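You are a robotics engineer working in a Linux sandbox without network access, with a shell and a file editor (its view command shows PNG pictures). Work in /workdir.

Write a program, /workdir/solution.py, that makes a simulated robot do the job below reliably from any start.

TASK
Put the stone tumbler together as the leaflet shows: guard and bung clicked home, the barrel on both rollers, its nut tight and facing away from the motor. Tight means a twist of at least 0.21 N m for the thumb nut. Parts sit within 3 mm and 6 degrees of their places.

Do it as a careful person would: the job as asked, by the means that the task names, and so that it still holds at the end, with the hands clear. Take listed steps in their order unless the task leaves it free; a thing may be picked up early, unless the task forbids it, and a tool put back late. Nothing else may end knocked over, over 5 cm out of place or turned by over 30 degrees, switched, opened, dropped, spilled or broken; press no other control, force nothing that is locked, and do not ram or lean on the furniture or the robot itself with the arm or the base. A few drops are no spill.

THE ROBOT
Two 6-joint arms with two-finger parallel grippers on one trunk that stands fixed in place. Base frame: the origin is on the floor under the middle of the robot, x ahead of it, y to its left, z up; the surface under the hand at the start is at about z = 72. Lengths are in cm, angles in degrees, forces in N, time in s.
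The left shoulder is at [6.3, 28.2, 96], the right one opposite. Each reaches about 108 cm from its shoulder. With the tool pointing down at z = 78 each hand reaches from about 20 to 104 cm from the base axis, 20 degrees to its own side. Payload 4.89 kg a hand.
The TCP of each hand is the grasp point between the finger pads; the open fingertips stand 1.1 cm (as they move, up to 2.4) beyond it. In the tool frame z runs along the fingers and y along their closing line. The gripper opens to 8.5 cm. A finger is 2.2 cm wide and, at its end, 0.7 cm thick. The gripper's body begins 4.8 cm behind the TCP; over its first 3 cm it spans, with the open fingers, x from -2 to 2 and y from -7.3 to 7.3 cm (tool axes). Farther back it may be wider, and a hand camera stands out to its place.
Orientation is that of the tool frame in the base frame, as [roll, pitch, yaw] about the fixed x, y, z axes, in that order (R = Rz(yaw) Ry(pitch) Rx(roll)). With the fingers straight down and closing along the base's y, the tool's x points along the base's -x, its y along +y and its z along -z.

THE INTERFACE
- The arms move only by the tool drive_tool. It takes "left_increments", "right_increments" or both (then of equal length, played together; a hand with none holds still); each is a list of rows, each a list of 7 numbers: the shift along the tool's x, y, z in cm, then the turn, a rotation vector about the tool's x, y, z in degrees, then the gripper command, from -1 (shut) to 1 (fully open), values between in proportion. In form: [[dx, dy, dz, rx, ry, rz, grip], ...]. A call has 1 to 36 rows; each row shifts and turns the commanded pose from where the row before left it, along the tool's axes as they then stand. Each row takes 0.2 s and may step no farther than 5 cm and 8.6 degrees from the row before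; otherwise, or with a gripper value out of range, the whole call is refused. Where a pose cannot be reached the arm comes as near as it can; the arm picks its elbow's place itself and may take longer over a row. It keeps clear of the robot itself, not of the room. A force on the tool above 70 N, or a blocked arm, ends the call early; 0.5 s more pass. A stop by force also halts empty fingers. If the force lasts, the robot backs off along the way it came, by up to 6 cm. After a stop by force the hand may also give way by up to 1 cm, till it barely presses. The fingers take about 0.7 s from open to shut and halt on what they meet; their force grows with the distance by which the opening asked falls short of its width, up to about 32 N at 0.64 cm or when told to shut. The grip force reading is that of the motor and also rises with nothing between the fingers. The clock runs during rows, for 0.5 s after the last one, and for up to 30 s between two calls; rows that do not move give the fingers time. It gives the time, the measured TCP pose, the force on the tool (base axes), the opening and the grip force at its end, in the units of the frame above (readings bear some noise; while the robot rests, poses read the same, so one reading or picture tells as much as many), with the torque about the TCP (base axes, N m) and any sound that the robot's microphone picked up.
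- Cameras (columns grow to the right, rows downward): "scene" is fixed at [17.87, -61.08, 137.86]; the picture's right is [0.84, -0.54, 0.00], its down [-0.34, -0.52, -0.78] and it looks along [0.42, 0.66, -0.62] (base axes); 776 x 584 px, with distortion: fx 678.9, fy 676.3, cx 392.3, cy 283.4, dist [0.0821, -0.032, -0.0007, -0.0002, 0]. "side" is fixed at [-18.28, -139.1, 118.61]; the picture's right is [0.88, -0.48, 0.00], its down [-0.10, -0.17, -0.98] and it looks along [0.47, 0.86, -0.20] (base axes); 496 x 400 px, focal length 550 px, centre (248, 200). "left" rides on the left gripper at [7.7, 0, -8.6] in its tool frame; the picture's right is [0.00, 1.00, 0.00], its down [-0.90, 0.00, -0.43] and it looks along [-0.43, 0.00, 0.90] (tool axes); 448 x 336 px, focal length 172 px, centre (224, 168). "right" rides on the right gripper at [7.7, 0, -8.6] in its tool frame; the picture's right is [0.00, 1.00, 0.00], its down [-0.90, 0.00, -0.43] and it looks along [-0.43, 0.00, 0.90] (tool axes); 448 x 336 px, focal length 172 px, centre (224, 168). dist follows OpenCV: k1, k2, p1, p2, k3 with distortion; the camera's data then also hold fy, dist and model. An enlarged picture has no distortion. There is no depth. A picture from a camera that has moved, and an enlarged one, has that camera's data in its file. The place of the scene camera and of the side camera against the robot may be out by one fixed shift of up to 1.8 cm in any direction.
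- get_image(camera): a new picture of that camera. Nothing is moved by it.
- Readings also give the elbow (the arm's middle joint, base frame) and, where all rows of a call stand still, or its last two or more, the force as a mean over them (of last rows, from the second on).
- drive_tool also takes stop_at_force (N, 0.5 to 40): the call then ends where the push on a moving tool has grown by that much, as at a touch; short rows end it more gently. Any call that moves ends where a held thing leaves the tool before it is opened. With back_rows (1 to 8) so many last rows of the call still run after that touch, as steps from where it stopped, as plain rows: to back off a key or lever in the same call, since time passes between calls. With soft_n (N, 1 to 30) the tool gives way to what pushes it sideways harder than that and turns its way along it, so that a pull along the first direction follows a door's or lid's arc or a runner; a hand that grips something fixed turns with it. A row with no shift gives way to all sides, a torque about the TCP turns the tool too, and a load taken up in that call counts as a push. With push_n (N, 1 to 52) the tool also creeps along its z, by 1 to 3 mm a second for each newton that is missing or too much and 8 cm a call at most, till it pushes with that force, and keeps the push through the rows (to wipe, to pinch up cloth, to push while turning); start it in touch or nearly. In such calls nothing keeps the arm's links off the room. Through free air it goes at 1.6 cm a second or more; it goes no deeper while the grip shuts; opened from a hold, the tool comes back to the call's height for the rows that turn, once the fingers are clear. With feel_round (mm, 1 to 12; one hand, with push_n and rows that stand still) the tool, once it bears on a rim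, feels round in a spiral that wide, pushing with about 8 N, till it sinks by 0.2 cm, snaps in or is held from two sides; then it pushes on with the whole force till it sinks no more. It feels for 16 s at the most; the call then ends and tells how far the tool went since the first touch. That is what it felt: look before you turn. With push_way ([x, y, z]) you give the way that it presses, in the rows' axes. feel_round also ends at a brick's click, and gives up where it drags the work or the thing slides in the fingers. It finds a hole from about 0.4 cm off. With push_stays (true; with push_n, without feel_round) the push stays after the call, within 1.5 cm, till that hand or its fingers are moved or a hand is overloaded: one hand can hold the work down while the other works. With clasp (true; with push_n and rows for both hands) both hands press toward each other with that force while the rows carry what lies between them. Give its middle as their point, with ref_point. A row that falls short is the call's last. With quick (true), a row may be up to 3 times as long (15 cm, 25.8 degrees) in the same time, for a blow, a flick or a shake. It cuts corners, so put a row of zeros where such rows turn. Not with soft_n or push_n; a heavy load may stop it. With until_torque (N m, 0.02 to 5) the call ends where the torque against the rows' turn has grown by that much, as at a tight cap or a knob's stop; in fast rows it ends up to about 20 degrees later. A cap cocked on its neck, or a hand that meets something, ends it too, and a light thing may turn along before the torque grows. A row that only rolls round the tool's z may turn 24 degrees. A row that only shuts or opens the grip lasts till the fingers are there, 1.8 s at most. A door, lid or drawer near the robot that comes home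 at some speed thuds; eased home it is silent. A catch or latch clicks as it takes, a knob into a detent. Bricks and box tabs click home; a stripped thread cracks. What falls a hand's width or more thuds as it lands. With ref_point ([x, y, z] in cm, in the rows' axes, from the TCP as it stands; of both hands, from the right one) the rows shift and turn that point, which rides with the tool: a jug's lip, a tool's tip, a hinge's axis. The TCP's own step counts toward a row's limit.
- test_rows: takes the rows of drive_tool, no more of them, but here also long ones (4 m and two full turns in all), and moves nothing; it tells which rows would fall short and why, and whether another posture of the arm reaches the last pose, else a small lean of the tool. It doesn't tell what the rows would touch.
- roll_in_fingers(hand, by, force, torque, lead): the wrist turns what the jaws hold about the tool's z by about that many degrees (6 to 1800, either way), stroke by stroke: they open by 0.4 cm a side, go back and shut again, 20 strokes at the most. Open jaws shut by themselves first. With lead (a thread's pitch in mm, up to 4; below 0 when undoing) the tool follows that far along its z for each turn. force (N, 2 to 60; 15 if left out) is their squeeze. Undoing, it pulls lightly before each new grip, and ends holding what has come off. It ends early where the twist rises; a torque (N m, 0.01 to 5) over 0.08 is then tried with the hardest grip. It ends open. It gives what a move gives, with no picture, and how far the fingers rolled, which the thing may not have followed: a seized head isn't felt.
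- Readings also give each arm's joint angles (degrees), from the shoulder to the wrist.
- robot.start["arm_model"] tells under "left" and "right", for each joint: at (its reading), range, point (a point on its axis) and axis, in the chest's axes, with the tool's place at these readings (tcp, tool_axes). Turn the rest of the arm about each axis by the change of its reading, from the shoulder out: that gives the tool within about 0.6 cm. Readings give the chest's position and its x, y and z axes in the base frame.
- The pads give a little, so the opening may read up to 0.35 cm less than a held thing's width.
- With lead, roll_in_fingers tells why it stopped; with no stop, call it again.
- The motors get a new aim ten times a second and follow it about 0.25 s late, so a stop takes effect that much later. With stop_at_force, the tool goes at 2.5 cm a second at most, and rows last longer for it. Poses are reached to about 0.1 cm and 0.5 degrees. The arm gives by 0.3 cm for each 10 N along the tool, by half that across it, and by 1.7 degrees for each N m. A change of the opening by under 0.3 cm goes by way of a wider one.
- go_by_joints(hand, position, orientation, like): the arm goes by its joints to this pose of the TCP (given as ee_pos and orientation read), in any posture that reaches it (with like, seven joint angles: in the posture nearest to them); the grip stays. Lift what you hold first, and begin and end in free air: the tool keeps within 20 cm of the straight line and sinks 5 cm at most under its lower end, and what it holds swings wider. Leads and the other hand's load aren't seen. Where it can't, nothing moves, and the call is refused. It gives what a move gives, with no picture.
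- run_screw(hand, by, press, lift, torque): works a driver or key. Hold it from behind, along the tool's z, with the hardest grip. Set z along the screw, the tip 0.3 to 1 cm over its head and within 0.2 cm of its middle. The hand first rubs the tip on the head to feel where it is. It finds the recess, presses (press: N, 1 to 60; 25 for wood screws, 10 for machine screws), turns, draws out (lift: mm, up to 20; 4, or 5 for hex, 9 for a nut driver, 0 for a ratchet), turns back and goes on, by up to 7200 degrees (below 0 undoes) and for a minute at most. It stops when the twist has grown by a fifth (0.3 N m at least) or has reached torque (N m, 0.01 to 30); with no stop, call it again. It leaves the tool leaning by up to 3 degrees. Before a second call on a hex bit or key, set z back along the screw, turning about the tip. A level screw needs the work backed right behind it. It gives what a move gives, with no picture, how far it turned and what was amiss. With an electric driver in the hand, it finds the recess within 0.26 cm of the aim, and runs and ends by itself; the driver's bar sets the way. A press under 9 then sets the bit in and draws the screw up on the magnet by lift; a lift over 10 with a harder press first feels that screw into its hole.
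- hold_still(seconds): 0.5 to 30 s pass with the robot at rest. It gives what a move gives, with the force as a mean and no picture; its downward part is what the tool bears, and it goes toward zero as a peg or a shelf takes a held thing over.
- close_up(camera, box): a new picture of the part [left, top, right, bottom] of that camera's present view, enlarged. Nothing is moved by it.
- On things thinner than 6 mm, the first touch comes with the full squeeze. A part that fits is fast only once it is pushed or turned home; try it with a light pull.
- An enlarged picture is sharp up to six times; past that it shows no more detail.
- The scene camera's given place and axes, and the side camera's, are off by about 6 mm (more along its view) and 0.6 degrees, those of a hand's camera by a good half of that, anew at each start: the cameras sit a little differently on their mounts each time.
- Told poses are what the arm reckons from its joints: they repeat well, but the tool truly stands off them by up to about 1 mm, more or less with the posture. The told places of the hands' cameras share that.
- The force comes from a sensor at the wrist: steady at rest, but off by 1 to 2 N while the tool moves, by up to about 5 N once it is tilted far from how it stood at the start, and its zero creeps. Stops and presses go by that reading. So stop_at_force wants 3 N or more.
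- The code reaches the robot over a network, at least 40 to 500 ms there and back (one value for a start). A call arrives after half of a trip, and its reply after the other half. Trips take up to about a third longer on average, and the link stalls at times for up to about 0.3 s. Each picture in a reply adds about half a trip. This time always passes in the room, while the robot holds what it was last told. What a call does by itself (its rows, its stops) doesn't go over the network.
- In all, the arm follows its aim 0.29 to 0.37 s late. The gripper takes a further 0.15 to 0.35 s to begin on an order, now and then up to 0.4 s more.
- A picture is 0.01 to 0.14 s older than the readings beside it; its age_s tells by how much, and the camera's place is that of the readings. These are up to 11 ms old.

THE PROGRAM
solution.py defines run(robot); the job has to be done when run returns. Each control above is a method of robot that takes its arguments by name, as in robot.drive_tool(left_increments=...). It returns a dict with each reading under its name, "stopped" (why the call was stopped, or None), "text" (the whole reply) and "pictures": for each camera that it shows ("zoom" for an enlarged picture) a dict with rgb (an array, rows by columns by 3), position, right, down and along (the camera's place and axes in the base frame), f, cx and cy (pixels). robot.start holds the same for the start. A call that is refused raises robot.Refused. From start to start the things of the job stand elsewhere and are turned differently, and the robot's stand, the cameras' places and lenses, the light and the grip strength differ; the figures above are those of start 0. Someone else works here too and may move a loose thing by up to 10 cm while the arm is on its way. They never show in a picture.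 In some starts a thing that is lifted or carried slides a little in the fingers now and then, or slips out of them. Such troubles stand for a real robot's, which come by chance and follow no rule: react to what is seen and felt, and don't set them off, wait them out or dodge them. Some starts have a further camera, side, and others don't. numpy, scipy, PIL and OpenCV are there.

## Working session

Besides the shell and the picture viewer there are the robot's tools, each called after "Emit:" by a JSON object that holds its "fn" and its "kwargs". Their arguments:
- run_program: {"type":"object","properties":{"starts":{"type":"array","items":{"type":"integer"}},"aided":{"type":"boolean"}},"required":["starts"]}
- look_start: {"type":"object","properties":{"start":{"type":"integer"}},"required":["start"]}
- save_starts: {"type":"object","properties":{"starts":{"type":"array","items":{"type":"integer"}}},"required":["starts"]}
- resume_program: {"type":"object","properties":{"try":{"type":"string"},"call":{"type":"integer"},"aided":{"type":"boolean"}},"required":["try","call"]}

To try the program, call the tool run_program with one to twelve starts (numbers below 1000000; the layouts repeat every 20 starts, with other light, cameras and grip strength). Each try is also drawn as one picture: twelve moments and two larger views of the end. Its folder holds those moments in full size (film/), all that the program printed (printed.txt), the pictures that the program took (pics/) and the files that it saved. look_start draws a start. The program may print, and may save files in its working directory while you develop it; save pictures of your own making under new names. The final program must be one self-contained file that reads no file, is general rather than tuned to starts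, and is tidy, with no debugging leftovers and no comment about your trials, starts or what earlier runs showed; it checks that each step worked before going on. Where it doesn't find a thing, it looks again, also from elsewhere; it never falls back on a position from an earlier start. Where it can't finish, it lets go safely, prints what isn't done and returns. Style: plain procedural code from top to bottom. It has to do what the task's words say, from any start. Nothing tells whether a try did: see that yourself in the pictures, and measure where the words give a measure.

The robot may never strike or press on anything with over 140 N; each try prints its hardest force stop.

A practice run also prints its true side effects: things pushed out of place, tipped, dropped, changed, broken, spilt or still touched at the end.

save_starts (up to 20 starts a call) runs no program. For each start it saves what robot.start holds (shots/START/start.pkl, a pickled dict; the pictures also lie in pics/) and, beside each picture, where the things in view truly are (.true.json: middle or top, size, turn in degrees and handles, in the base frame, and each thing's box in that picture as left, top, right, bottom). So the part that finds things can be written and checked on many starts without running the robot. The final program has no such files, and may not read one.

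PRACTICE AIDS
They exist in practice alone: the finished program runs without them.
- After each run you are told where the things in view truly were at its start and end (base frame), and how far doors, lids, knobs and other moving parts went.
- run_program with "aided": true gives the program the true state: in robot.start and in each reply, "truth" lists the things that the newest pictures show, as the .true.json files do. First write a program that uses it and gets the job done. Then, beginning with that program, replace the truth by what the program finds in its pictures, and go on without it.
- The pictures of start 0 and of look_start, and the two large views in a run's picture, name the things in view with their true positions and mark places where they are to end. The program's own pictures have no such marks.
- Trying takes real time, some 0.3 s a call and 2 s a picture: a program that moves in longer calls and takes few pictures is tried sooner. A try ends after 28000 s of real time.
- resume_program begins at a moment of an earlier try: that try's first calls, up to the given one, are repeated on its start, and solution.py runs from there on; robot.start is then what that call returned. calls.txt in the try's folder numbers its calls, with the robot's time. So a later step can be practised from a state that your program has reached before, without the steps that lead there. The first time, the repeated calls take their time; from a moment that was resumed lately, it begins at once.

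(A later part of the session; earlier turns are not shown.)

```bash
cd /workdir; wc runs/018_start25/log.txt runs/018_start27/log.txt; cut -c1-220 runs/018_start27/log.txt | tail -120
```

```text
  202  2207 12228 runs/018_start25/log.txt
  190  2175 11990 runs/018_start27/log.txt
  392  4382 24218 total
[219] felt [-0.12  0.14  0.04]
[228] frame [-0.02 -0.   -0.  ] 0.92
[228] seat block 4 [ 0.06 -0.04  0.  ] [0.11 0.09 0.18] 0.92
== block 4 done at call 228, clock 443.9 real 238
[232] match geared roller [56.12 30.44 74.41] -161.17 0.50 0.67
[234] match geared roller [56.1  30.42 74.4 ] -161.17 0.54 0.66
[244] gripped geared roller 2.20 2.20 24.40
[250] held geared roller [-0.11  0.03  0.  ] 0.77 slid [-0.12  0.05  0.03] [-0.    0.09 -0.19] 0.82
[251] frame [ 0.13 -0.01 -0.  ] 0.82
[256] lowered [-0.05 -0.03 -0.04]
[263] frame [-0.05  0.04 -0.  ] 0.83
[263] seat geared roller [-0.01  0.04 -0.01] [-0.36  0.04 -0.  ] 0.72
== geared roller done at call 263, clock 505.6 real 272
[267] match plain roller [58.14 24.37 74.4 ] 19.17 0.49 0.79
[269] match plain roller [58.11 24.41 74.4 ] 19.08 0.53 0.76
[279] gripped plain roller 2.20 2.20 24.40
[285] held plain roller [-0.04  0.01  0.  ] 0.51 slid [-0.16 -0.06 -0.09] [  0.   -13.82  -0.02] 0.51
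[286] frame [-0.04 -0.1   0.  ] 0.84
[291] lowered [ 0.01 -0.01 -0.31]
[298] frame [ 0.02 -0.02 -0.  ] 0.93
[298] seat plain roller [0.01 0.08 0.02] [-0.31 -0.15  0.  ] 0.80
== plain roller done at call 298, clock 565.1 real 308
[302] match guard [46.7  -0.09 71.94] -151.38 0.54 0.82
[304] match guard [46.75 -0.09 71.93] -151.38 0.51 0.84
[314] gripped guard 1.60 1.60 25.40
[320] held guard [-0.16  0.12 -0.  ] 0.82 slid [-0.14  0.12 -0.03] [ 0.07  1.24 -0.11] 0.82
[321] frame [0.11 0.06 0.  ] 0.82
[327]   drive_tool: stopped in row 26 (left hand): the force on the tool changed by as much as was asked; the  ['heard: snap']
[327] lowered [ 0.04 -0.    0.02]
[334] frame [ 0.02  0.01 -0.  ] 0.88
[334] seat guard [ 0.05 -0.05  0.02] [ 0.12 -0.15  0.43] 0.91
== guard done at call 334, clock 636.3 real 356
[339] match barrel [ 73.65 -31.32  72.03] 0.00 0.55 0.88
[341] match barrel [ 73.61 -31.32  72.01] 0.00 0.54 0.86
[351] gripped barrel 1.04 0.90 24.60
[359] held barrel [ 0.09 -0.08  0.  ] 0.77 slid [ 0.03 -0.01  0.08] [-0.21 -0.23 -0.  ] 0.91
[367] frame [-0.2   0.03  0.  ] 0.71
[367] barrel from above [0.16 0.16 0.87] 0.92
[372] lowered [-0.02  0.06  0.07]
[376] sight barrel [-0.09 -0.08  0.11] 0.84
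[380] frame [-0.01  0.    0.  ] 0.80
[380] barrel from above [ 0.05 -0.02 -0.04] 0.91
== barrel done at call 383, clock 732.6 real 425
[387] match bung [ 44.95 -11.38  72.05] 0.00 0.40 0.98
[389] match bung [ 44.92 -11.41  72.04] 0.00 0.41 0.92
[399] gripped bung 1.80 1.80 24.80
[413] holding [ 0.12 -0.09 -0.48] [-0.5  3.2 21.6]
[414] held bung [0.11 0.05 0.  ] 0.96 slid [0.07 0.06 0.08] [-0.06 -0.29 -0.  ] 0.96
[415] sight barrel [-0.01 -0.08 -0.03] 0.82
[420]   drive_tool: stopped in row 20 (right hand): the force on the tool changed by as much as was asked; the ['heard: snap']
[420] entered [ 0.09 -0.05 -0.16]
[424] sight bung [-0.03  0.06  0.12] 0.86
== bung done at call 432, clock 829.1 real 492
[436] match lid [ 49.56 -37.41  72.04] 0.00 0.54 0.94
[438] match lid [ 49.52 -37.4   72.03] 0.00 0.50 0.92
[448] gripped lid 3.56 3.56 24.80
[462] holding [ 0.11  0.01 -0.42] [-2.3  1.2 20.1]
[463] held lid [0.07 0.13 0.  ] 0.78 slid [0.03 0.15 0.08] [-0.04  0.06  0.  ] 0.87
[464]      TRUTH lid in hand off [-0.25 -0.    0.16] at [61.6, -11.4, 81.8] yaw -18.0 tilt 71 (believed 90)
[468]      TRUTH lid in hand off [-0.34 -0.02  0.19] at [61.6, -11.1, 81.7] yaw -21.0 tilt 67 (believed 90)
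[468] entered [ 0.    0.02 -2.56]
[469]   drive_tool: stopped in row 5 (right hand): it sank and bears again, or is held from two sides; the com ['the right tool went since the first touch: [-0.17, 0.96, 0.76]']
[469] felt [ 0.73 -0.14 -1.64]
[470]   drive_tool: stopped in row 5 (right hand): it sank and bears again, or is held from two sides; the com ['the right tool went since the first touch: [0.05, 0.62, -0.16]']
[470]      TRUTH lid in hand off [-0.31  0.04  0.19] at [61.5, -9.5, 82.4] yaw -14.0 tilt 75 (believed 92)
[470] felt [ 0.57 -0.07 -0.97]
[470] TROUBLE the lid does not go over the stud
[478]      TRUTH lid in hand off [-0.32  0.05  0.12] at [58.6, -22.4, 92.5] yaw 46.0 tilt 18 (believed 0)
[481]      TRUTH lid  off [-0.37 -0.   -1.39] at [43.6, -22.0, 73.2] yaw 45.0 tilt 0 (believed 0)
[487] match lid [ 43.66 -21.96  72.05] 0.00 0.55 0.92
[488]      TRUTH lid  off [-0.06 -0.04 -0.1 ] at [43.6, -22.0, 73.2] yaw 45.0 tilt 0 (believed 0)
[491] match lid [ 43.62 -21.97  72.05] 0.00 0.55 0.95
[493] match lid [ 43.6  -22.    72.04] 0.00 0.47 0.87
[503] gripped lid 3.60 3.56 25.10
[505]   drive_tool: stopped in row 14 (right hand): the held thing left the tool; the commanded pose is now th ['heard: thud']
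[505]      TRUTH lid in hand off [ 9.59  0.72 18.6 ] at [47.2, -22.1, 73.2] yaw 42.0 tilt 0 (believed 1)
[505] TROUBLE the lid slipped out of the fingers
[506]      TRUTH lid  off [ -9.61   0.48 -18.6 ] at [47.2, -22.1, 73.2] yaw 42.0 tilt 0 (believed 1)
[515] match lid [ 47.22 -22.09  72.05] 0.00 0.56 0.90
[516]      TRUTH lid  off [-0.02 -0.01 -0.1 ] at [47.2, -22.1, 73.2] yaw 42.0 tilt 0 (believed 0)
[519] match lid [ 47.19 -22.13  72.04] 0.00 0.52 0.94
[521] match lid [ 47.14 -22.16  72.03] 0.00 0.47 0.93
[531] gripped lid 3.60 3.56 24.10
[545] holding [ 0.07 -0.06 -0.46] [-0.7  1.1 20.7]
[546] held lid [0.06 0.12 0.  ] 0.80 slid [0.02 0.14 0.07] [-0.06 -0.13  0.  ] 0.86
[547]      TRUTH lid in hand off [-0.16 -0.03  0.06] at [61.6, -11.6, 81.9] yaw -25.0 tilt 76 (believed 90)
[549]      TRUTH lid in hand off [-0.22 -0.03  0.18] at [61.6, -11.2, 81.9] yaw -33.0 tilt 71 (believed 91)
[551] entered [-0.02  0.   -2.51]
[552]   drive_tool: stopped in row 5 (right hand): it sank and bears again, or is held from two sides; the com ['the right tool went since the first touch: [-0.25, 0.6, 0.38]']
[552] felt [ 0.35 -0.24 -1.92]
[553]   drive_tool: stopped in row 5 (right hand): it sank and bears again, or is held from two sides; the com ['the right tool went since the first touch: [-0.06, 0.85, 0.13]']
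[553]      TRUTH lid in hand off [-0.11  0.02  0.24] at [61.3, -9.6, 82.5] yaw -17.0 tilt 81 (believed 92)
[553] felt [ 0.48 -0.26 -1.1 ]
[553] TROUBLE the lid does not go over the stud
[561]      TRUTH lid in hand off [-0.16  0.06  0.17] at [58.4, -22.4, 92.5] yaw 26.0 tilt 11 (believed 0)
[563]      TRUTH lid in hand off [-0.04  0.02  0.2 ] at [44.1, -22.0, 73.3] yaw 25.0 tilt 1 (believed 0)
[570] match lid [ 44.07 -22.12  72.05] 0.00 0.54 0.91
[574] match lid [ 44.02 -22.11  72.04] 0.00 0.51 0.93
[576] match lid [ 44.   -22.14  72.04] 0.00 0.49 0.90
[583] gripped lid 3.53 3.56 24.80
[597] holding [ 0.09 -0.08 -0.45] [-0.3  0.7 19.3]
[598] held lid [0.03 0.05 0.  ] 0.82 slid [-0.02  0.06  0.08] [-0.08 -0.56 -0.  ] 0.89
[599]      TRUTH lid in hand off [-0.26 -0.03  0.11] at [61.6, -11.4, 81.9] yaw -47.0 tilt 73 (believed 90)
[603]      TRUTH lid in hand off [-0.3  -0.03  0.15] at [61.5, -11.2, 81.7] yaw -53.0 tilt 68 (believed 90)
[603] entered [-0.04 -0.07 -2.62]
[604]   drive_tool: stopped in row 5 (right hand): it sank and bears again, or is held from two sides; the com ['the right tool went since the first touch: [0.3, 1.67, 0.53]']
[604]      TRUTH lid in hand off [-0.21  0.01  0.21] at [61.7, -9.5, 82.4] yaw -38.0 tilt 77 (believed 93)
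[604] felt [ 0.46  0.27 -0.98]
[605]   drive_tool: stopped in row 5 (right hand): it sank and bears again, or is held from two sides; the com ['the right tool went since the first touch: [-0.24, 0.05, -0.04]']
[605] felt [ 0.41  0.02 -0.9 ]
[605] TROUBLE the lid does not go over the stud
Traceback (most recent call last):
  File "solution.py", line 1393, in run
    step(*args); save(name)
    ~~~~^^^^^^^
  File "solution.py", line 1312, in attempt
    return step(name)
  File "solution.py", line 1225, in fit_lid
    raise Trouble("the lid does not go over the stud")
<run_path>.Trouble: the lid does not go over the stud
```

```bash
cd /workdir; cat w/src/a_base.py w/src/b_shapes.py w/src/c_motion.py
```

```text
"""Builds the stone tumbler in the leaflet's order: blocks, rollers, guard, barrel, bung, lid, nut.

Lengths are in cm and angles in degrees. A pose is a pair (position, rotation matrix).
Parts are found by colour and measured by fitting their edges in the hand cameras' pictures.
"""
import warnings

import cv2
import numpy as np
from scipy.optimize import least_squares
from scipy.spatial.transform import Rotation

warnings.filterwarnings("ignore", "Gimbal lock")

HANDS = ("left", "right")
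UP = np.array([0.0, 0.0, 1.0])
EYE = np.eye(3)
DOWN = np.diag([-1.0, 1.0, -1.0])   # fingers down, camera on the robot's side
TABLE_Z = 72.0

state = {}                          # the robot, its last readings and all that has been measured


class Trouble(Exception):
    """A step that cannot be finished."""


# ---------------------------------------------------------------- poses

def vec(*values):
    return np.array(values, float)


def turn(x=0.0, y=0.0, z=0.0):
    """The rotation matrix of a rotation vector."""
    return Rotation.from_rotvec([x, y, z], degrees=True).as_matrix()


def turn_between(first, second):
    """The rotation vector from one orientation to another, in the axes of the first."""
    return Rotation.from_matrix(first.T @ second).as_rotvec(degrees=True)


def compose(outer, inner):
    return outer[0] + outer[1] @ inner[0], outer[1] @ inner[1]


def inverse(pose):
    return -pose[1].T @ pose[0], pose[1].T


def shifted(pose, by):
    return pose[0] + by, pose[1]


def ahead(pose, distance):
    return pose[0] + distance * pose[1][:, 2], pose[1]


def heading(direction):
    return np.degrees(np.arctan2(direction[1], direction[0]))


def wrapped(angle, period=360.0):
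    return (angle + period / 2) % period - period / 2


def angle_between(a, b):
    return np.degrees(np.arctan2(np.linalg.norm(np.cross(a, b)), a @ b))


# ---------------------------------------------------------------- shapes
# A shape has solids, which hide and block things, and edges, which show in pictures.
# A solid is a box (x0, x1, y0, y1, z0, z1) or a drum about z (radius, z0, z1).
# An edge is a set of rows (point, direction).

def line(a, b, count=10):
    a, b = vec(*a), vec(*b)
    steps = np.linspace(0.12, 0.88, count)[:, None]
    return np.hstack([a + steps * (b - a), np.tile((b - a) / np.linalg.norm(b - a), (count, 1))])


def loop(corners, count=10):
    return np.vstack([line(a, b, count) for a, b in zip(corners, corners[1:] + corners[:1])])


def rectangle(x0, x1, y0, y1, z, count=10):
    return loop([(x0, y0, z), (x1, y0, z), (x1, y1, z), (x0, y1, z)], count)


def uprights(x0, x1, y0, y1, z0, z1, count=10):
    return np.vstack([line((x, y, z0), (x, y, z1), count) for x in (x0, x1) for y in (y0, y1)])


def circle(radius, z, count=60):
    a = np.linspace(0, 2 * np.pi, count, endpoint=False)
    c, s = np.cos(a), np.sin(a)
    return np.c_[radius * c, radius * s, np.full(count, z), -s, c, np.zeros(count)]


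def skin(solids, step):
    """Points on the surfaces of solids."""
    points = []
    for solid in solids:
        spans = [np.linspace(a, b, 2 + int((b - a) / step)) for a, b in zip(solid[-2::-2], solid[::-2])][::-1]
        if len(solid) == 6:
            cells = np.stack(np.meshgrid(*spans), -1).reshape(-1, 3)
            points.append(cells[((cells == solid[0::2]) | (cells == solid[1::2])).any(1)])
        else:
            points += [circle(solid[0], z, 4 + int(6 * solid[0] / step))[:, :3] for z in spans[0]]
    return np.vstack(points)


def shape(solids, edges, outlines=()):
    """Outlines are the drums whose sides count as edges."""
    points = skin(solids, max(0.8, np.abs(np.concatenate(solids)).max() / 12))
    middle = (points.min(0) + points.max(0)).round(1) / 2
    return {"solids": solids, "edges": np.vstack(edges), "outlines": outlines, "skin": points,
            "middle": middle, "radius": np.linalg.norm(points - middle, axis=1).max()}


# The frame's axes: from the middle of its underside, x across it and y toward the motor.
SOCKETS = [(3.2, 3.25), (-3.2, 3.25), (3.2, -11.75), (-3.2, -11.75)]
RIM_Z, SOCKET_FLOOR_Z, DECK_Z = 4.3, 3.6, 3.0
ROLLER_Y, ROLLER_Z = -4.25, 5.5
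BARREL_Y, BARREL_Z = 0.75, 10.1

FRAME = shape(
    [(-7, 7, -14.25, 14.25, 0, DECK_Z), (-6, 6, 8, 14, DECK_Z, 9.5)],
    [rectangle(x - a, x + a, y - b, y + b, RIM_Z, count)
     for x, y in SOCKETS for a, b, count in ((1.545, 1.145, 12), (1.26, 0.87, 5))])

BLOCK_PROFILE = [(-1.2, 0), (1.2, 0), (1.2, 2.65), (0.65, 2.65), (0.46, 2.3), (0.46, 1.53),
                 (-0.46, 1.53), (-0.46, 2.3), (-0.65, 2.65), (-1.2, 2.65)]
BLOCK = shape(
    [(-1.2, 1.2, -0.8, 0.8, 0, 1.53), (0.46, 1.2, -0.8, 0.8, 0, 2.3), (-1.2, -0.46, -0.8, 0.8, 0, 2.3),
     (0.65, 1.2, -0.8, 0.8, 0, 2.65), (-1.2, -0.65, -0.8, 0.8, 0, 2.65)],
    [line((a[0], y, a[1]), (b[0], y, b[1]), 2 + int(6 * np.hypot(a[0] - b[0], a[1] - b[1])))
     for y in (-0.8, 0.8) for a, b in zip(BLOCK_PROFILE, BLOCK_PROFILE[1:] + BLOCK_PROFILE[:1])]
    + [line((x, -0.8, z), (x, 0.8, z)) for x, z in BLOCK_PROFILE if z != 2.3])

# The guard is open toward +y; its wall at -y has a slot for the shaft.
GUARD = shape(
    [(-3.1, 3.1, -1.45, 1.45, 4.7, 4.95), (-3.1, -2.85, -1.45, 1.45, 0, 4.95), (2.85, 3.1, -1.45, 1.45, 0, 4.95),
     (-3.1, 3.1, -1.45, -1.15, 0, 4.95), (-0.8, 0.8, -1.31, 0.79, 4.95, 6.5)],
    [rectangle(-3.1, 3.1, -1.45, 1.45, 4.95, 14), uprights(-3.1, 3.1, -1.45, 1.45, 0, 4.95),
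     rectangle(-0.8, 0.8, -1.31, 0.79, 6.5, 7),
     line((-3.1, -1.45, 0), (-1.4, -1.45, 0), 5), line((-0.22, -1.45, 0), (3.1, -1.45, 0), 8)]
    + [line((x, -1.45, 0), (x, 1.45, 0), 8) for x in (-3.1, 3.1)]
    + [line((x, -1.45, 0), (x, -1.45, 3.2), 8) for x in (-1.4, -0.22)])

ROLLER_EDGES = [circle(1.09, 6.41, 30), circle(1.09, -6.41, 30), circle(0.38, -8.78, 12)]
PLAIN = shape([(1.1, -6.4, 6.4), (0.4, -8.8, 8.8)], ROLLER_EDGES + [circle(0.38, 8.78, 12)],
              [(1.09, -6.4, 6.4), (0.39, -8.8, -6.4), (0.39, 6.4, 8.8)])
GEARED = shape([(1.1, -6.4, 6.4), (0.4, -8.8, 11), (1.8, 10, 10.8)],
               ROLLER_EDGES + [circle(1.8, 10, 24), circle(1.8, 10.8, 24)],
               [(1.09, -6.4, 6.4), (0.39, -8.8, -6.4), (0.39, 6.4, 10)])

BARREL = shape([(4.49, 0, 8.78), (3.89, 8.78, 10)],
               [circle(4.49, 0), circle(4.49, 8.78), circle(3.89, 10), circle(3.6, 10)],
               [(4.49, 0, 8.78), (3.89, 8.78, 10)])
BUNG = shape([(3.42, 0, 0.8), (3.88, 0.8, 1.1), (0.9, 1.1, 2.17), (0.4, 2.17, 3.5)],
             [circle(3.88, 0.8), circle(3.88, 1.1, 90), circle(0.9, 2.17, 30)], [(0.38, 2.3, 3.5)])
LID = shape([(4.245, 0, 1.2), (1.78, 1.2, 2.5)],
            [circle(4.245, 0), circle(4.245, 1.2, 90), circle(1.78, 2.5, 40), circle(0.46, 2.5, 24)],
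            [(1.78, 1.2, 2.5)])
NUT = shape([(1.44, 0, 1.58)], [circle(1.44, 0, 41), circle(1.44, 1.58, 61), circle(0.445, 1.58, 30)],
            [(1.48, 0, 1.58)])

CRADLE = shape([(-5.5, 5.5, -5.5, 5.5, 0, 0.8), (-5.5, 5.5, 4, 5.5, 0, 2.4), (-5.5, 5.5, -5.5, -4, 0, 2.4)],
               [rectangle(-5.5, 5.5, -5.5, 5.5, 0.8)])
# The leaflet's axes: from the middle of its front edge on the table, z up its leaning face and x into the stand.
LEAFLET_LEAN = 27.0
LEAFLET = shape([(0, 17.5, -21, 21, 0, 12), (0, 14.5, -21, 21, 12, 18), (0, 10, -21, 21, 18, 24), (0, 5, -21, 21, 24, 30)],
                [line((0, -25, 0), (0, 25, 0), 40), line((0, -21, 0), (0, -21, 12), 20), line((0, 21, 0), (0, 21, 12), 20)])

# The walls' axes: from the far left corner of the table.
WALLS = shape([(0, 5, -120, 0, 0, 50), (-80, 0, 0, 5, 0, 50)], [line((0, 0, 0), (0, -120, 0))])

BLOCKS = ["block 1", "block 2", "block 3", "block 4"]
ROLLERS = ["geared roller", "plain roller"]
FORMS = {"walls": WALLS, "leaflet": LEAFLET, "frame": FRAME, "cradle": CRADLE, "barrel": BARREL, "guard": GUARD,
         "lid": LID, "bung": BUNG, "geared roller": GEARED, "plain roller": PLAIN, "nut": NUT,
         **dict.fromkeys(BLOCKS, BLOCK)}
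PARTS = list(FORMS)[4:]


def fingertip(opening):
    """How far the fingertips stand beyond the TCP at an opening."""
    return np.sqrt(5.75 ** 2 - (opening / 2 - 0.55) ** 2) - 3.3


def finger_solids(opening):
    """Pads, their backs, knuckles and links, in the tool's axes."""
    w, tip = opening / 2, fingertip(opening)
    one = [(-1.1, 1.1, w, w + 0.7, tip - 3.8, tip), (-0.8, 0.8, w, w + 1.35, tip - 3.8, tip - 0.6),
           (-1.4, 1.4, w, w + 2.4, tip - 4.6, tip - 3.8), (-1.5, 1.5, w, w + 3.4, tip - 6, tip - 4.4),
           (-2, 2, 0, 5 + 0.6 * w, tip - 8, tip - 6), (-2, 2, 0, 6.4 + 0.3 * w, tip - 11.5, tip - 8)]
    return one + [(x0, x1, -y1, -y0, z0, z1) for x0, x1, y0, y1, z0, z1 in one]


def hand_skin(opening):
    """Points on the fingers, the gripper, its camera and the wrist, in the tool's axes."""
    fingers = finger_solids(opening)
    return np.vstack([skin(fingers[0:4] + fingers[6:10], 0.6),
                      skin(fingers[4:6] + fingers[10:12] + [(4, 10.5, -3, 3, -13, -6.2), (5, -28, -9)], 1.5)])


def hidden(solids, points, eye, margin=0.03):
    """Which of the points the solids, shrunk by the margin, hide from the eye."""
    ray = eye - points
    ray = np.where(abs(ray) < 1e-9, 1e-9, ray)
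    covered = np.zeros(len(points), bool)
    for solid in solids:
        if len(solid) == 6:
            a = (vec(*solid[0::2]) + margin - points) / ray
            b = (vec(*solid[1::2]) - margin - points) / ray
            enter, leave = np.minimum(a, b).max(1), np.maximum(a, b).min(1)
        else:
            radius, z0, z1 = solid
            a, b = (z0 + margin - points[:, 2]) / ray[:, 2], (z1 - margin - points[:, 2]) / ray[:, 2]
            pace = (ray[:, :2] ** 2).sum(1)
            nearest = -(points[:, :2] * ray[:, :2]).sum(1) / pace
            miss = ((points[:, :2] + nearest[:, None] * ray[:, :2]) ** 2).sum(1)
            half = np.sqrt(np.maximum((radius - margin) ** 2 - miss, 0) / pace)
            enter = np.maximum(np.minimum(a, b), nearest - half)
            leave = np.minimum(np.maximum(a, b), nearest + half)
        covered |= np.maximum(enter, 0) < np.minimum(leave, 1)
    return covered


def distance_to(solids, points):
    """Each point's distance from the nearest solid, below zero inside."""
    nearest = np.full(len(points), np.inf)
    for solid in solids:
        if len(solid) == 6:
            gaps = np.maximum(vec(*solid[0::2]) - points, points - vec(*solid[1::2]))
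        else:
            gaps = np.c_[np.hypot(points[:, 0], points[:, 1]) - solid[0],
                         np.maximum(solid[1] - points[:, 2], points[:, 2] - solid[2])]
        nearest = np.minimum(nearest, np.linalg.norm(np.maximum(gaps, 0), axis=1) + np.minimum(gaps.max(1), 0))
    return nearest


def local(pose, points):
    return (points - pose[0]) @ pose[1]


def placed(pose, points):
    return pose[0] + points @ pose[1].T


# ---------------------------------------------------------------- moving the arms

def tool(hand):
    readings = state["readings"]
    return (vec(*readings[hand + "_ee_pos"]),
            Rotation.from_euler("xyz", readings[hand + "_orientation"], degrees=True).as_matrix())


def opening(hand):
    return state["readings"][hand + "_grip_width"]


def force(hand):
    return vec(*state["readings"][hand + "_contact_force"])


def twist(hand):
    return vec(*state["readings"][hand + "_moment"]) @ tool(hand)[1][:, 2]


def take_readings(readings):
    """Keeps a reply, counts the clicks in it and carries along what the hands hold."""
    state["readings"] = readings
    state["clicks"] += any(sound in str(readings.get("heard")) for sound in ("snap", "click"))
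    for hand, (name, in_hand) in list(state["held"].items()):
        state["poses"][name] = compose(tool(hand), in_hand)
        if "left the tool" in str(readings["stopped"]) and hand + " hand" in readings["stopped"]:
            del state["held"][hand]
            raise Trouble(f"the {name} slipped out of the fingers")


def drive(hand, rows, **options):
    """Plays rows of six numbers with the hand's present grip. Tells why it stopped, if it did."""
    for first in range(0, len(rows), 36):
        increments = [[*map(float, row), state["grip"][hand]] for row in rows[first:first + 36]]
        take_readings(state["robot"].drive_tool(**{hand + "_increments": increments}, **options))
        if state["readings"]["stopped"]:
            break
    return state["readings"]["stopped"]


def still(count):
    return [np.zeros(6)] * count


def rows_through(poses, pace=4.0, spin=8.0):
    """Rows along straight lines through the poses, starting and ending softly."""
    rows = []
    for (p0, r0), (p1, r1) in zip(poses, poses[1:]):
        rotation = turn_between(r0, r1)
        count = max(1, int(np.ceil(max(np.linalg.norm(p1 - p0) / pace, np.linalg.norm(rotation) / spin))))
        shares = np.ones(count) if count < 2 else np.r_[0.35, 0.65, np.ones(count - 2), 0.65, 0.35]
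        for share in shares / count:
            rows.append(np.r_[r0.T @ (p1 - p0) * share, rotation * share])
            r0 = r0 @ turn(*rotation * share)
    return rows


def move(hand, *poses, pace=4.0, exact=False):
    """Moves through the poses and settles at the last; with exact, corrects what is left over."""
    for _ in range(4 if exact else 2):
        stopped = drive(hand, rows_through([tool(hand), *poses], pace) + still(2))
        if stopped:
            raise Trouble(f"the {hand} arm was stopped: {stopped}")
        poses = poses[-1:]
        off = np.linalg.norm(tool(hand)[0] - poses[0][0])
        askew = np.linalg.norm(turn_between(tool(hand)[1], poses[0][1]))
        if off < (0.025 if exact else 0.25) and askew < (0.25 if exact else 1.0):
            break
    if off > 1.5:
        raise Trouble(f"the {hand} arm cannot reach {np.round(poses[0][0], 1)}")


def feel_to(hand, pose, limit=5.0, pace=0.15):
    """Goes slowly to a pose, unless it meets something. Tells how much of the way is left."""
    drive(hand, rows_through([tool(hand), pose], pace) + still(1), stop_at_force=limit)
    return np.linalg.norm(tool(hand)[0] - pose[0])


def back_off(hand, distance, pace=1.0):
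    move(hand, ahead(tool(hand), -distance), pace=pace)


def let_go(hand, width, distance=6.0):
    state["held"].pop(hand, None)
    set_opening(hand, width)
    back_off(hand, distance)


def set_opening(hand, width):
    state["grip"][hand] = float(np.clip(width / 4.25 - 1, -1, 1))
    drive(hand, still(1))
    drive(hand, still(2))


def arm_bearing(hand, position):
    """The heading of the arm's plane when the hand points down at a position."""
    span = position[:2] - state["base"][hand]
    aside = np.degrees(np.arcsin(min(1.0, 13.0 / np.linalg.norm(span))))
    return heading(span) + (aside if hand == "left" else -aside)


def wrist_roll(hand, pose):
    """How far the wrist is turned from the middle of its range at a pose with the fingers about down."""
    return wrapped(heading(pose[1][:, 1]) - 90 - arm_bearing(hand, pose[0]))


def reaches(hand, pose):
    wrist = pose[0] - 24.2 * pose[1][:, 2]
    out = np.sqrt(max(np.sum((wrist[:2] - state["base"][hand]) ** 2) - 13.0 ** 2, 0)) - 10
    forearm_y = state["base"][hand][1] + out * np.sin(np.radians(arm_bearing(hand, wrist)))
    return (15 < np.hypot(out, wrist[2] - state["shoulder_z"]) < 79 and abs(wrist_roll(hand, pose)) < 168
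            and forearm_y + 6 < state["poses"]["walls"][0][1])


def clearance(points, but=()):
    """How near the points come to any known thing."""
    middle = (points.min(0) + points.max(0)) / 2
    size = np.linalg.norm(points - middle, axis=1).max()
    return min([distance_to(FORMS[name]["solids"], local(pose, points)).min()
                for name, pose in state["poses"].items() if name not in but
                and np.linalg.norm(middle_of(name) - middle) < size + FORMS[name]["radius"] + 3] + [3.0])


def middle_of(name):
    return placed(state["poses"][name], FORMS[name]["middle"])


def way_over(hand, pose, height):
    """Up to a height, across and down to a pose, rolling the wrist the way that its range allows."""
    start = tool(hand)
    first = vec(*start[0][:2], max(start[0][2], height)), start[1]
    last = vec(*pose[0][:2], max(pose[0][2], height)), pose[1]
    rolls = wrist_roll(hand, first), wrist_roll(hand, last)
    if abs(rolls[0] - rolls[1]) < 120:
        return [first, last]
    middle = (first[0] + last[0]) / 2
    return [first, (middle, turn(z=np.mean(rolls) + arm_bearing(hand, middle)) @ DOWN), last]


def travel(hand, pose, exact=False):
    """Goes to a pose over all that stands on the table, with the other arm out of the way."""
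    park(HANDS[hand == "left"])
    state["parked"].discard(hand)
    points, but = hand_skin(opening(hand))[::3], []
    if hand in state["held"]:
        name, in_hand = state["held"][hand]
        points, but = np.vstack([points, placed(in_hand, FORMS[name]["skin"])]), [name]
    near = np.linalg.norm((pose[0] - tool(hand)[0])[:2]) < 3
    lowest = 0 if near else TABLE_Z + 11.5 + points[:, 2].max()
    for height in max(lowest, min(pose[0][2], tool(hand)[0][2])) + np.arange(0, 30, 3):
        way = way_over(hand, pose, height)
        passed = [(p0 + share * (p1 - p0), r0 @ turn(*share * turn_between(r0, r1)))
                  for (p0, r0), (p1, r1) in zip(way, way[1:]) for share in np.linspace(0, 1, 16)]
        if all(clearance(placed(step, points), but) > 1.2 for step in passed):
            break
    move(hand, *way, pose, pace=3.0 if but else 4.0, exact=exact)


def park(hand):
    if hand not in state["parked"]:
        pose = vec(34, 35 if hand == "left" else -50, TABLE_Z + 34), DOWN
        state["parked"].add(hand)
        move(hand, *way_over(hand, pose, pose[0][2] - 4))
```

```bash
cd /workdir; cat w/src/d_vision.py w/src/e_finding.py
```

```text
# ---------------------------------------------------------------- pictures

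def as_view(hand, picture):
    axes = Rotation.from_matrix(np.array([picture["right"], picture["down"], picture["along"]]).T).as_matrix()
    tones = cv2.GaussianBlur(np.sqrt(picture["rgb"].astype(np.float32) / 255), (0, 0), 0.9)
    return {"hand": hand, "rgb": picture["rgb"], "tones": tones, "told": (vec(*picture["position"]), axes),
            "f": picture["f"], "centre": vec(picture["cx"], picture["cy"]) - 0.5,
            "tool": tool(hand), "opening": opening(hand)}


def camera(view):
    """The camera's pose, with the measured error of its mount."""
    return compose(view["told"], state["mount_error"][view["hand"]])


def project(view, points):
    seen = local(camera(view), points)
    return view["centre"] + view["f"] * seen[..., :2] / np.maximum(seen[..., 2:], 0.1)


def onto_plane(view, pixels, z):
    eye, axes = camera(view)
    rays = np.c_[(pixels - view["centre"]) / view["f"], np.ones(len(pixels))] @ axes.T
    return eye + rays * (z - eye[2]) / np.minimum(rays[:, 2:], -1e-3)


def look(hand, centre, radius):
    """An enlarged picture of a ball round a point."""
    wide = dict(state["wide_view"][hand], told=compose(tool(hand), state["mount"][hand]))
    height, width = wide["rgb"].shape[:2]
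    around = np.vstack([EYE, -EYE]) @ camera(wide)[1].T
    pixels = project(wide, centre + radius * around)
    low, high = pixels.min(0), pixels.max(0)
    zoom = np.clip(min(vec(width, height) / (high - low)), 1.05, 6.0)
    half = vec(width, height) / zoom / 2
    middle = np.clip((low + high) / 2, half, vec(width, height) - half)
    box = [int(round(value)) for value in (*(middle - half), *(middle + half))]
    return as_view(hand, state["robot"].close_up(camera=hand, box=box)["pictures"]["zoom"])


def viewpoint(hand, target, distance, rotation, aside=0.0):
    """The tool pose that has the target at a distance, so many degrees from the camera's axis, away from the fingers."""
    eye, axes = state["mount"][hand]
    return target - rotation @ (eye + distance * axes @ turn(x=aside)[:, 2]), rotation


def visible_edges(form, pose, view, others=()):
    """The edge points that a view shows: their places, pixels and normals in the picture."""
    eye = camera(view)[0]
    own_eye = local(pose, eye)
    edges = [form["edges"]]
    for radius, z0, z1 in form["outlines"]:
        spread = np.arccos(min(1.0, radius / max(np.hypot(*own_eye[:2]), 1e-6)))
        for a in np.arctan2(own_eye[1], own_eye[0]) + vec(-spread, spread)[:2 if spread > 0.5 else 0]:
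            x, y = radius * np.cos(a), radius * np.sin(a)
            edges.append(line((x, y, z0), (x, y, z1), 6 + int(2 * (z1 - z0))))
    edges = np.vstack(edges)
    points = pose[0] + edges[:, :3] @ pose[1].T
    pixels = project(view, points)
    along = project(view, points + 0.01 * edges[:, 3:] @ pose[1].T) - pixels
    length = np.linalg.norm(along, axis=1)
    height, width = view["rgb"].shape[:2]
    shown = (pixels > 3).all(1) & (pixels < (width - 4, height - 4)).all(1) & (length > 0.25 * np.median(length))
    for solids, where in [(form["solids"], pose), (finger_solids(view["opening"]), view["tool"]), *others]:
        shown &= ~hidden(solids, local(where, points), local(where, eye))
    return points[shown], pixels[shown], along[shown][:, ::-1] * (1, -1) / length[shown, None]


def pixels_per_cm(view, point):
    return view["f"] / max(local(camera(view), point)[2], 1.0)


def sample(image, pixels):
    pixels = pixels.astype(np.float32)
    return cv2.remap(image, pixels[..., 0], pixels[..., 1], cv2.INTER_LINEAR, borderMode=cv2.BORDER_REPLICATE)


def edge_offsets(view, pixels, normals, reach):
    """How far along its normal the picture's edge lies from each pixel, and how clear it is (0 to 1)."""
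    steps = np.arange(-reach - 1, reach + 1.01, 0.5)
    across = pixels[:, None] + steps[None, :, None] * normals[:, None]
    sideways = (normals[:, ::-1] * (1, -1))[:, None]
    profile = sum(sample(view["tones"], across + k * sideways) for k in (-2, -1, 0, 1, 2)) / 5
    slope = np.linalg.norm(profile[:, 2:] - profile[:, :-2], axis=2)
    before, here, after = slope[:, :-2], slope[:, 1:-1], slope[:, 2:]
    steps = steps[2:-2]
    merit = np.minimum(here, 0.08) * np.exp(-0.5 * (steps / (0.6 * reach)) ** 2) * ((here >= before) & (here > after))
    best = np.arange(len(pixels)), merit.argmax(1)
    bend = np.minimum(before[best] - 2 * here[best] + after[best], -1e-9)
    offsets = steps[best[1]] + np.clip(0.25 * (before[best] - after[best]) / bend, -0.5, 0.5)
    return offsets, np.clip((here[best] - 0.008) / 0.025, 0, 1) * (merit[best] > 0)


def search(form, poses, shifts, view, step, others=()):
    """Of all poses and shifts, the pose whose edges agree best with the picture's, and its score."""
    dx, dy = (cv2.Sobel(view["tones"], cv2.CV_32F, *order, scale=1 / 8) for order in ((1, 0), (0, 1)))
    xx, yy, xy = (dx * dx).sum(2), (dy * dy).sum(2), (dx * dy).sum(2)
    field = np.dstack([xx - yy, 2 * xy]) / (xx + yy + 0.025 ** 2)[..., None]
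    field = cv2.GaussianBlur(field, (0, 0), max(0.5, 0.5 * step * pixels_per_cm(view, poses[0][0])))
    field[[0, -1]] = field[:, [0, -1]] = 0
    best = poses[0], -1.0
    for pose in poses:
        points, _, normals = visible_edges(form, pose, view, others)
        if len(points) < 12:
            continue
        wanted = np.c_[normals[:, 0] ** 2 - normals[:, 1] ** 2, 2 * normals[:, 0] * normals[:, 1]]
        scores = (sample(field, project(view, points[None] + shifts[:, None])) * wanted).sum(2).mean(1)
        if scores.max() > best[1]:
            best = shifted(pose, shifts[scores.argmax()]), float(scores.max())
    return best


def grid(step, *spans):
    """Shifts on a grid; each span is the vector out to which it goes, both ways."""
    shifts = np.zeros((1, 3))
    for span in spans:
        count = int(np.ceil(np.linalg.norm(span) / step))
        shifts = (shifts[:, None] + np.linspace(-1, 1, 2 * count + 1)[None, :, None] * span).reshape(-1, 3)
    return shifts


def fit(form, pose, views, leeway, axes=EYE, reach=0.25, others=(), mount_leeway=None):
    """Fits a shape's edges to the pictures. Gives the pose and the share of edge points that agree.

    leeway is how far the pose is expected to be off: three shifts and three turns, in the given axes.
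    With mount_leeway the error of the camera's mount is fitted too.
    """
    hand = views[0]["hand"]
    stiffness = 1 / np.maximum(np.r_[leeway, mount_leeway or np.zeros(6)], 1e-6) ** 2
    total, agreeing = np.zeros(12), 0.0
    for narrowing in (1, 1, 0.7, 0.5, 0.5, 0.35, 0.35, 0.35):
        slopes, gaps, weights, scales = [], [], [], []
        for view in views:
            points, pixels, normals = visible_edges(form, pose, view, others)
            if len(points) == 0:
                continue
            eye, lens = camera(view)
            seen = (points - eye) @ lens
            zoom = view["f"] / seen[:, 2]
            offsets, clear = edge_offsets(view, pixels, normals, max(2.5, reach * narrowing * np.median(zoom)))
            pull = np.c_[normals, -(normals * seen[:, :2]).sum(1) / seen[:, 2]]
            world = pull @ lens.T
            slopes.append(np.c_[world @ axes, np.radians(np.cross(points - pose[0], world)) @ axes,
                                -pull, -np.radians(np.cross(seen, pull))])
            gaps.append(offsets / zoom)
            weights.append(clear)
            scales.append(np.maximum(0.25 * reach * narrowing, 0.7 / zoom))
        if sum(map(len, gaps)) < 12:
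            return pose, 0.0
        slopes, gaps, weights, scales = map(np.concatenate, (slopes, gaps, weights, scales))
        change = np.zeros(12)
        for _ in range(5):
            trust = weights / (1 + ((gaps - slopes @ change) / scales) ** 2) / (5 * scales) ** 2
            change = np.linalg.solve(slopes.T @ (slopes * trust[:, None]) + np.diag(stiffness),
                                     slopes.T @ (trust * gaps) - stiffness * total)
        total += change
        pose = pose[0] + axes @ change[:3], turn(*axes @ change[3:6]) @ pose[1]
        if mount_leeway:
            state["mount_error"][hand] = compose(state["mount_error"][hand], (change[6:9], turn(*change[9:])))
        agreeing = np.mean((weights > 0.3) & (abs(gaps - slopes @ change) < np.maximum(0.045, 1.5 * scales)))
    return pose, float(agreeing)


# ---------------------------------------------------------------- finding things

# A colour is given against the table's, as bounds on the logarithms of red over green, green over blue and green.
WOOD = (-0.06, 0.15), (-0.06, 0.25), (-1.2, 0.6)
DARK = (-0.3, -0.07), (-0.3, -0.07), (-2, -0.3)
# Each thing's colour, with the height and the radius of the patch that has it.
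PATCHES = {"frame": (((-2, -0.28), (-2, -0.2), (-2, 2)), 3.0, 6.5),
           "barrel": (((0.28, 2), (-0.4, 0.22), (-3, 1)), 5.0, 4.0),
           "guard": (((0.15, 2), (0.26, 2), (-2, 2)), 3.5, 2.0),
           "lid": (((-0.3, -0.08), (-0.3, -0.08), (0.2, 2)), 1.2, 3.8),
           "nut": (((-0.15, 0.3), (0.3, 2), (-1, 2)), 1.2, 1.3),
           "bung": (DARK, 1.0, 3.4),
           **dict.fromkeys(ROLLERS, (DARK, 2.5, 1.0)),
           **dict.fromkeys(BLOCKS, (((-0.24, -0.055), (-0.16, 0.08), (-0.4, 2)), 1.6, 1.1))}
CELL = 0.4
GROUND = np.dstack(np.meshgrid(np.arange(18, 116, CELL), np.arange(-60, 76, CELL), TABLE_Z, indexing="ij"))


def tints(view):
    logs = np.log(cv2.GaussianBlur(view["rgb"].astype(np.float32), (0, 0), 1.0) + 4)
    return np.dstack([logs[..., 0] - logs[..., 1], logs[..., 1] - logs[..., 2], logs[..., 1]])


def coloured(view, bounds):
    """Marks the pixels whose colour lies within the bounds."""
    low, high = np.array(bounds).T + state["table_tint"][view["hand"]]
    found = tints(view)
    return ((found > low) & (found < high)).all(2).astype(np.float32)


def screens(*but):
    """All known things, as what may hide something."""
    return [(FORMS[name]["solids"], pose) for name, pose in state["poses"].items() if name not in but]


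def colour_map(bounds, height, views, others=()):
    """For each cell of the ground, the share of the views that show the colour at a height, off the other things."""
    ground = GROUND + height * UP
    votes, looks = np.zeros((2, *ground.shape[:2]), np.float32)
    for view in views:
        pixels, eye = project(view, ground), camera(view)[0]
        shown = ((pixels > 0) & (pixels < vec(*view["rgb"].shape[1::-1]) - 1)).all(2)
        shown[shown] = ~hidden(finger_solids(view["opening"]), local(view["tool"], ground[shown]),
                               local(view["tool"], eye), -0.3)
        suits = shown & (sample(coloured(view, bounds), pixels) > 0.5)
        behind = eye + (ground - eye) * (eye[2] - TABLE_Z) / (eye[2] - TABLE_Z - height)
        for solids, where in others:
            suits[suits] = ~hidden(solids, local(where, behind[suits]), local(where, eye), -0.4)
        weight = shown / np.sum((ground - eye) ** 2, 2) ** 3
        votes, looks = votes + suits * weight, looks + weight
    return (votes / np.maximum(looks, 1e-20)).astype(np.float32)


def likely_places(name, views):
    """The places whose colour suits a thing and that no other known thing explains, the best first."""
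    bounds, height, radius = PATCHES[name]
    disc = cv2.getStructuringElement(cv2.MORPH_ELLIPSE, (2 * round(radius / CELL) + 1,) * 2).astype(np.float32)
    scores = cv2.filter2D(colour_map(bounds, height, views, screens(name, "cradle")), -1, disc / disc.sum())
    if name in ROLLERS:
        scores = scores * cv2.GaussianBlur(scores, (0, 0), 4 / CELL) * 4
    corner = state["poses"]["walls"][0]
    scores *= (GROUND[..., 0] > state["table_edge"] + 1) & (GROUND[..., :2] < corner[:2] - 2).all(2)
    scores = cv2.GaussianBlur(scores, (0, 0), 1.5) * np.clip((GROUND[..., 1] + 62) / 18, 0, 1)
    places = []
    while scores.max() > 0.15 and len(places) < 6:
        places.append(GROUND[np.unravel_index(scores.argmax(), scores.shape)])
        scores[np.linalg.norm(GROUND - places[-1], axis=2) < max(3.0, 1.8 * radius)] = 0
    return places


def find_walls(views):
    """The table ends where its colour does; ahead and to the left there are walls."""
    wood = colour_map(WOOD, 0, views)
    xs, ys = GROUND[:, 0, 0], GROUND[0, :, 1]
    ahead = wood[:, (ys > -50) & (ys < 50)].mean(1) > 0.25
    aside = wood[(xs > 40) & (xs < 80)].mean(0) > 0.5
    state["poses"]["walls"] = vec(xs[ahead].max(), ys[aside].max(), TABLE_Z), EYE
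    state["table_edge"] = xs[ahead].min()


def find_leaflet(views):
    """The leaflet stands behind the frame; its front edge and sides are where the table's colour ends."""
    guess = state["poses"]["frame"][0] + vec(16, 0, 0)
    view = min(views, key=lambda view: np.linalg.norm(project(view, guess) - vec(*view["rgb"].shape[1::-1]) / 2))
    wood = cv2.GaussianBlur(cv2.morphologyEx(coloured(view, WOOD), cv2.MORPH_OPEN, np.ones((5, 5))), (0, 0), 1.0)
    poses = [(guess, turn(z=angle) @ turn(y=LEAFLET_LEAN)) for angle in range(-8, 9)]
    pose, score = search(LEAFLET, poses, grid(0.4, vec(8, 0, 0), vec(0, 18, 0)), dict(view, tones=np.dstack([wood] * 3)), 0.4)
    note("leaflet", pose[0], heading(pose[1][:, 1]) - 90, score)
    if score > 0.25:
        state["poses"]["leaflet"] = pose


def overview():
    """Pictures of the whole table from above."""
    views = []
    stations = [(42, 114, 0), (58, 113, -3), (72, 110, -10)]
    for hand, y, row in (("right", -32, stations), ("left", 0, stations), ("left", 32, stations[::-1])):
        for x, z, lean in row:
            travel(hand, (vec(x, y, z), turn(y=lean) @ DOWN))
            height, width = state["wide_view"][hand]["rgb"].shape[:2]
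            box = [round(0.19 * width), 0, round(0.81 * width), round(0.62 * height)]
            views.append(as_view(hand, state["robot"].close_up(camera=hand, box=box)["pictures"]["zoom"]))
    return views


def hover(place, distance, hands=HANDS):
    """Brings a camera over a place, and tells whose it is."""
    for hand in sorted(hands, key=lambda hand: (hand == "left") == (place[1] < -8)):
        for lean in (0, 15, 30):
            for yaw in (0, 45, -45, 90, -90):
                pose = viewpoint(hand, place, distance, turn(z=yaw) @ turn(y=-lean) @ DOWN, 12)
                if reaches(hand, pose) and clearance(placed(pose, hand_skin(opening(hand)))) > 1.5:
                    travel(hand, pose)
                    return hand
    return None


def find_frame(views):
    for place in likely_places("frame", views)[:3]:
        hand = hover(place + RIM_Z * UP, 34)
        if hand is None:
            continue
        view = look(hand, place + RIM_Z * UP, 15)
        poses = [(place + vec(0, 4, 0), turn(z=angle)) for angle in range(-20, 21, 2)]
        pose, score = search(FRAME, poses, grid(0.2, vec(3, 0, 0), vec(0, 5, 0)), view, 0.2)
        pose, share = fit(FRAME, pose, [view], [1, 1, 0, 0, 0, 3], reach=0.3)
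        note("frame", pose[0], heading(pose[1][:, 0]), score, share)
        if share > 0.5:
            state["poses"]["frame"] = pose
            return True
    return False


def calibrate(hand):
    """Measures how the hand's camera really sits, and where the frame is for this arm, from the sockets."""
    frame = state["poses"]["frame"]
    middle, end = placed(frame, vec(0, ROLLER_Y, RIM_Z)), placed(frame, vec(0, SOCKETS[2][1], RIM_Z))
    views, marks = [], []
    for target, radius, distance, yaw, lean in ((middle, 10.5, 28, 0, 0), (end, 5.5, 18, 0, 0), (end, 5.5, 18, 90, 0),
                                                (end, 5.5, 24, 40, -28), (end, 5.5, 18, -90, 0), (end, 5.5, 22, -60, 28)):
        travel(hand, viewpoint(hand, target, distance, frame[1] @ turn(z=yaw) @ turn(y=lean) @ DOWN, 10))
        view = look(hand, target, radius)
        pose, _ = search(FRAME, [frame], grid(0.1, vec(2, 0, 0), vec(0, 2, 0)), view, 0.1)
        pose, share = fit(FRAME, pose, [view], [1, 1, 1, 0.5, 0.5, 1], reach=0.2)
        note("calibration view", pose[0] - frame[0], share)
        if share > 0.5:
            points, pixels, _ = visible_edges(FRAME, pose, view)
            views.append(view)
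            marks.append((local(pose, points), pixels))
    if len(views) < 4:
        raise Trouble(f"the {hand} camera does not make out the sockets")

    def misses(x):
        state["mount_error"][hand] = x[:3], turn(*x[3:6])
        pose = frame[0] + x[6:9], turn(z=x[9]) @ frame[1]
        return np.concatenate([(project(view, placed(pose, points)) - pixels).ravel() / pixels_per_cm(view, end)
                               for view, (points, pixels) in zip(views, marks)] + [0.1 * x[:6]])

    x = least_squares(misses, np.zeros(10)).x
    misses(x)
    pose, share = fit(FRAME, (frame[0] + x[6:9], turn(z=x[9]) @ frame[1]), views, [1, 1, 1, 0, 0, 3],
                      reach=0.2, mount_leeway=[0.5] * 6)
    note("calibrated", hand, pose[0], heading(pose[1][:, 0]), share, state["mount_error"][hand][0])
    state["poses"]["frame"], state["table"][hand] = pose, pose[0][2]


def frame_for(hand):
    """The frame's pose, at the table's height as this arm reckons it."""
    position, rotation = state["poses"]["frame"]
    return vec(*position[:2], state["table"][hand]), rotation


def sight_frame(view):
    """Corrects the frame's place by the sockets that a view shows."""
    frame, others = frame_for(view["hand"]), screens("frame")
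    if len(visible_edges(FRAME, frame, view, others)[0]) >= 30:
        pose, share = fit(FRAME, frame, [view], [0.2, 0.2, 0, 0, 0, 0], others=others)
        note("frame", pose[0] - frame[0], share, show=(FRAME, pose, view))
        if share > 0.5:
            state["poses"]["frame"] = pose


def resting_poses(hand, name, place):
    """The ways in which a part may stand with its middle over a place."""
    if name in ROLLERS:
        rests = [(turn(y=90), np.arange(0, 180, 2.0), 2.47)]
    else:
        rests = [(EYE, np.arange(0, 360 if name == "guard" else 180 if name in BLOCKS else 1, 6.0), 0.0)]
    table = state["table"][hand]
    return [(vec(*place[:2], table + height), turn(z=yaw) @ rotation) for rotation, yaws, height in rests for yaw in yaws]


def with_gear(view, pose):
    """A roller's pose with the gear at +z, or None if it has no gear."""
    rim = np.array([(-0.8, y, z) for y in (-1.3, -1.0, 1.0, 1.3) for z in (10.2, 10.4, 10.6)])
    for end in (pose, (pose[0], pose[1] @ turn(x=180))):
        if sample(coloured(view, WOOD), project(view, placed(end, rim))[None]).mean() < 0.35:
            return end
    return None


def match(name, view, poses, slack):
    """The pose of a part that lies about as one of the poses has it, or None if the picture does not show that."""
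    form, others = PLAIN if name in ROLLERS else FORMS[name], screens(name, "cradle")
    step = 0.08 + 0.04 * slack
    pose, score = search(form, poses, grid(step, slack * EYE[0], slack * EYE[1]), view, step, others)
    turns = name in BLOCKS + ROLLERS + ["guard"]
    pose, share = fit(form, pose, [view], [1, 1, 0.03, 0, 0, 5 * turns], others=others)
    note("match", name, pose[0], wrapped(heading(pose[1][:, 1]) - 90), score, share, show=(form, pose, view))
    return pose if score > 0.12 and share > 0.65 else None


def still_there(hand, name, slack):
    """Measures a part again where it was. Tells whether it is still there."""
    position, rotation = state["poses"][name]
    view = look(hand, middle_of(name), FORMS[name]["radius"] + slack)
    pose = match(name, view, [(position, rotation)], slack)
    state["poses"][name] = pose or (position, rotation)
    return bool(pose)


def find(name, views):
    """Examines the likely places that the views show. Tells whether the part was found."""
    slack = 4.0 if name in ROLLERS else 2.0
    for place in likely_places(name, views):
        hand = hover(place, 28 + FORMS[name]["radius"])
        if hand is None:
            continue
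        view = look(hand, place + PATCHES[name][1] * UP, FORMS[name]["radius"] + slack + 0.5)
        pose = match(name, view, resting_poses(hand, name, place), slack)
        if pose and name in ROLLERS:
            geared = with_gear(view, pose)
            pose = geared if name == "geared roller" else None if geared else pose
        if pose:
            state["poses"][name] = pose
            return True
    return False


def look_for(name):
    """Looks for a part again: round where it last was, then over the whole table."""
    if name in state["poses"]:
        place = vec(*middle_of(name)[:2], TABLE_Z)
        del state["poses"][name]
        hand = hover(place, 36)
        if hand and find(name, [look(hand, place, 18)]):
            return
    if not find(name, overview()):
        raise Trouble(f"the {name} is not to be seen")


def survey():
    """Finds the table, the frame, the leaflet and the parts, and calibrates both cameras."""
    views = overview()
    for hand in HANDS:
        seen = np.vstack([tints(view).reshape(-1, 3)[::7] for view in views if view["hand"] == hand])
        state["table_tint"][hand] = np.median(seen, axis=0)
    find_walls(views)
    if not find_frame(views) and not find_frame(overview()):
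        raise Trouble("the frame is not to be seen")
    find_leaflet(views)
    for hand in HANDS[::-1]:
        calibrate(hand)
    for name in PARTS:
        find(name, views)
    if all(name in state["poses"] for name in ROLLERS):
        (first, axes), (second, _) = (state["poses"][name] for name in ROLLERS)
        state["poses"]["cradle"] = vec(*(first + second)[:2] / 2, TABLE_Z), turn(z=heading(axes[:, 1]))
```

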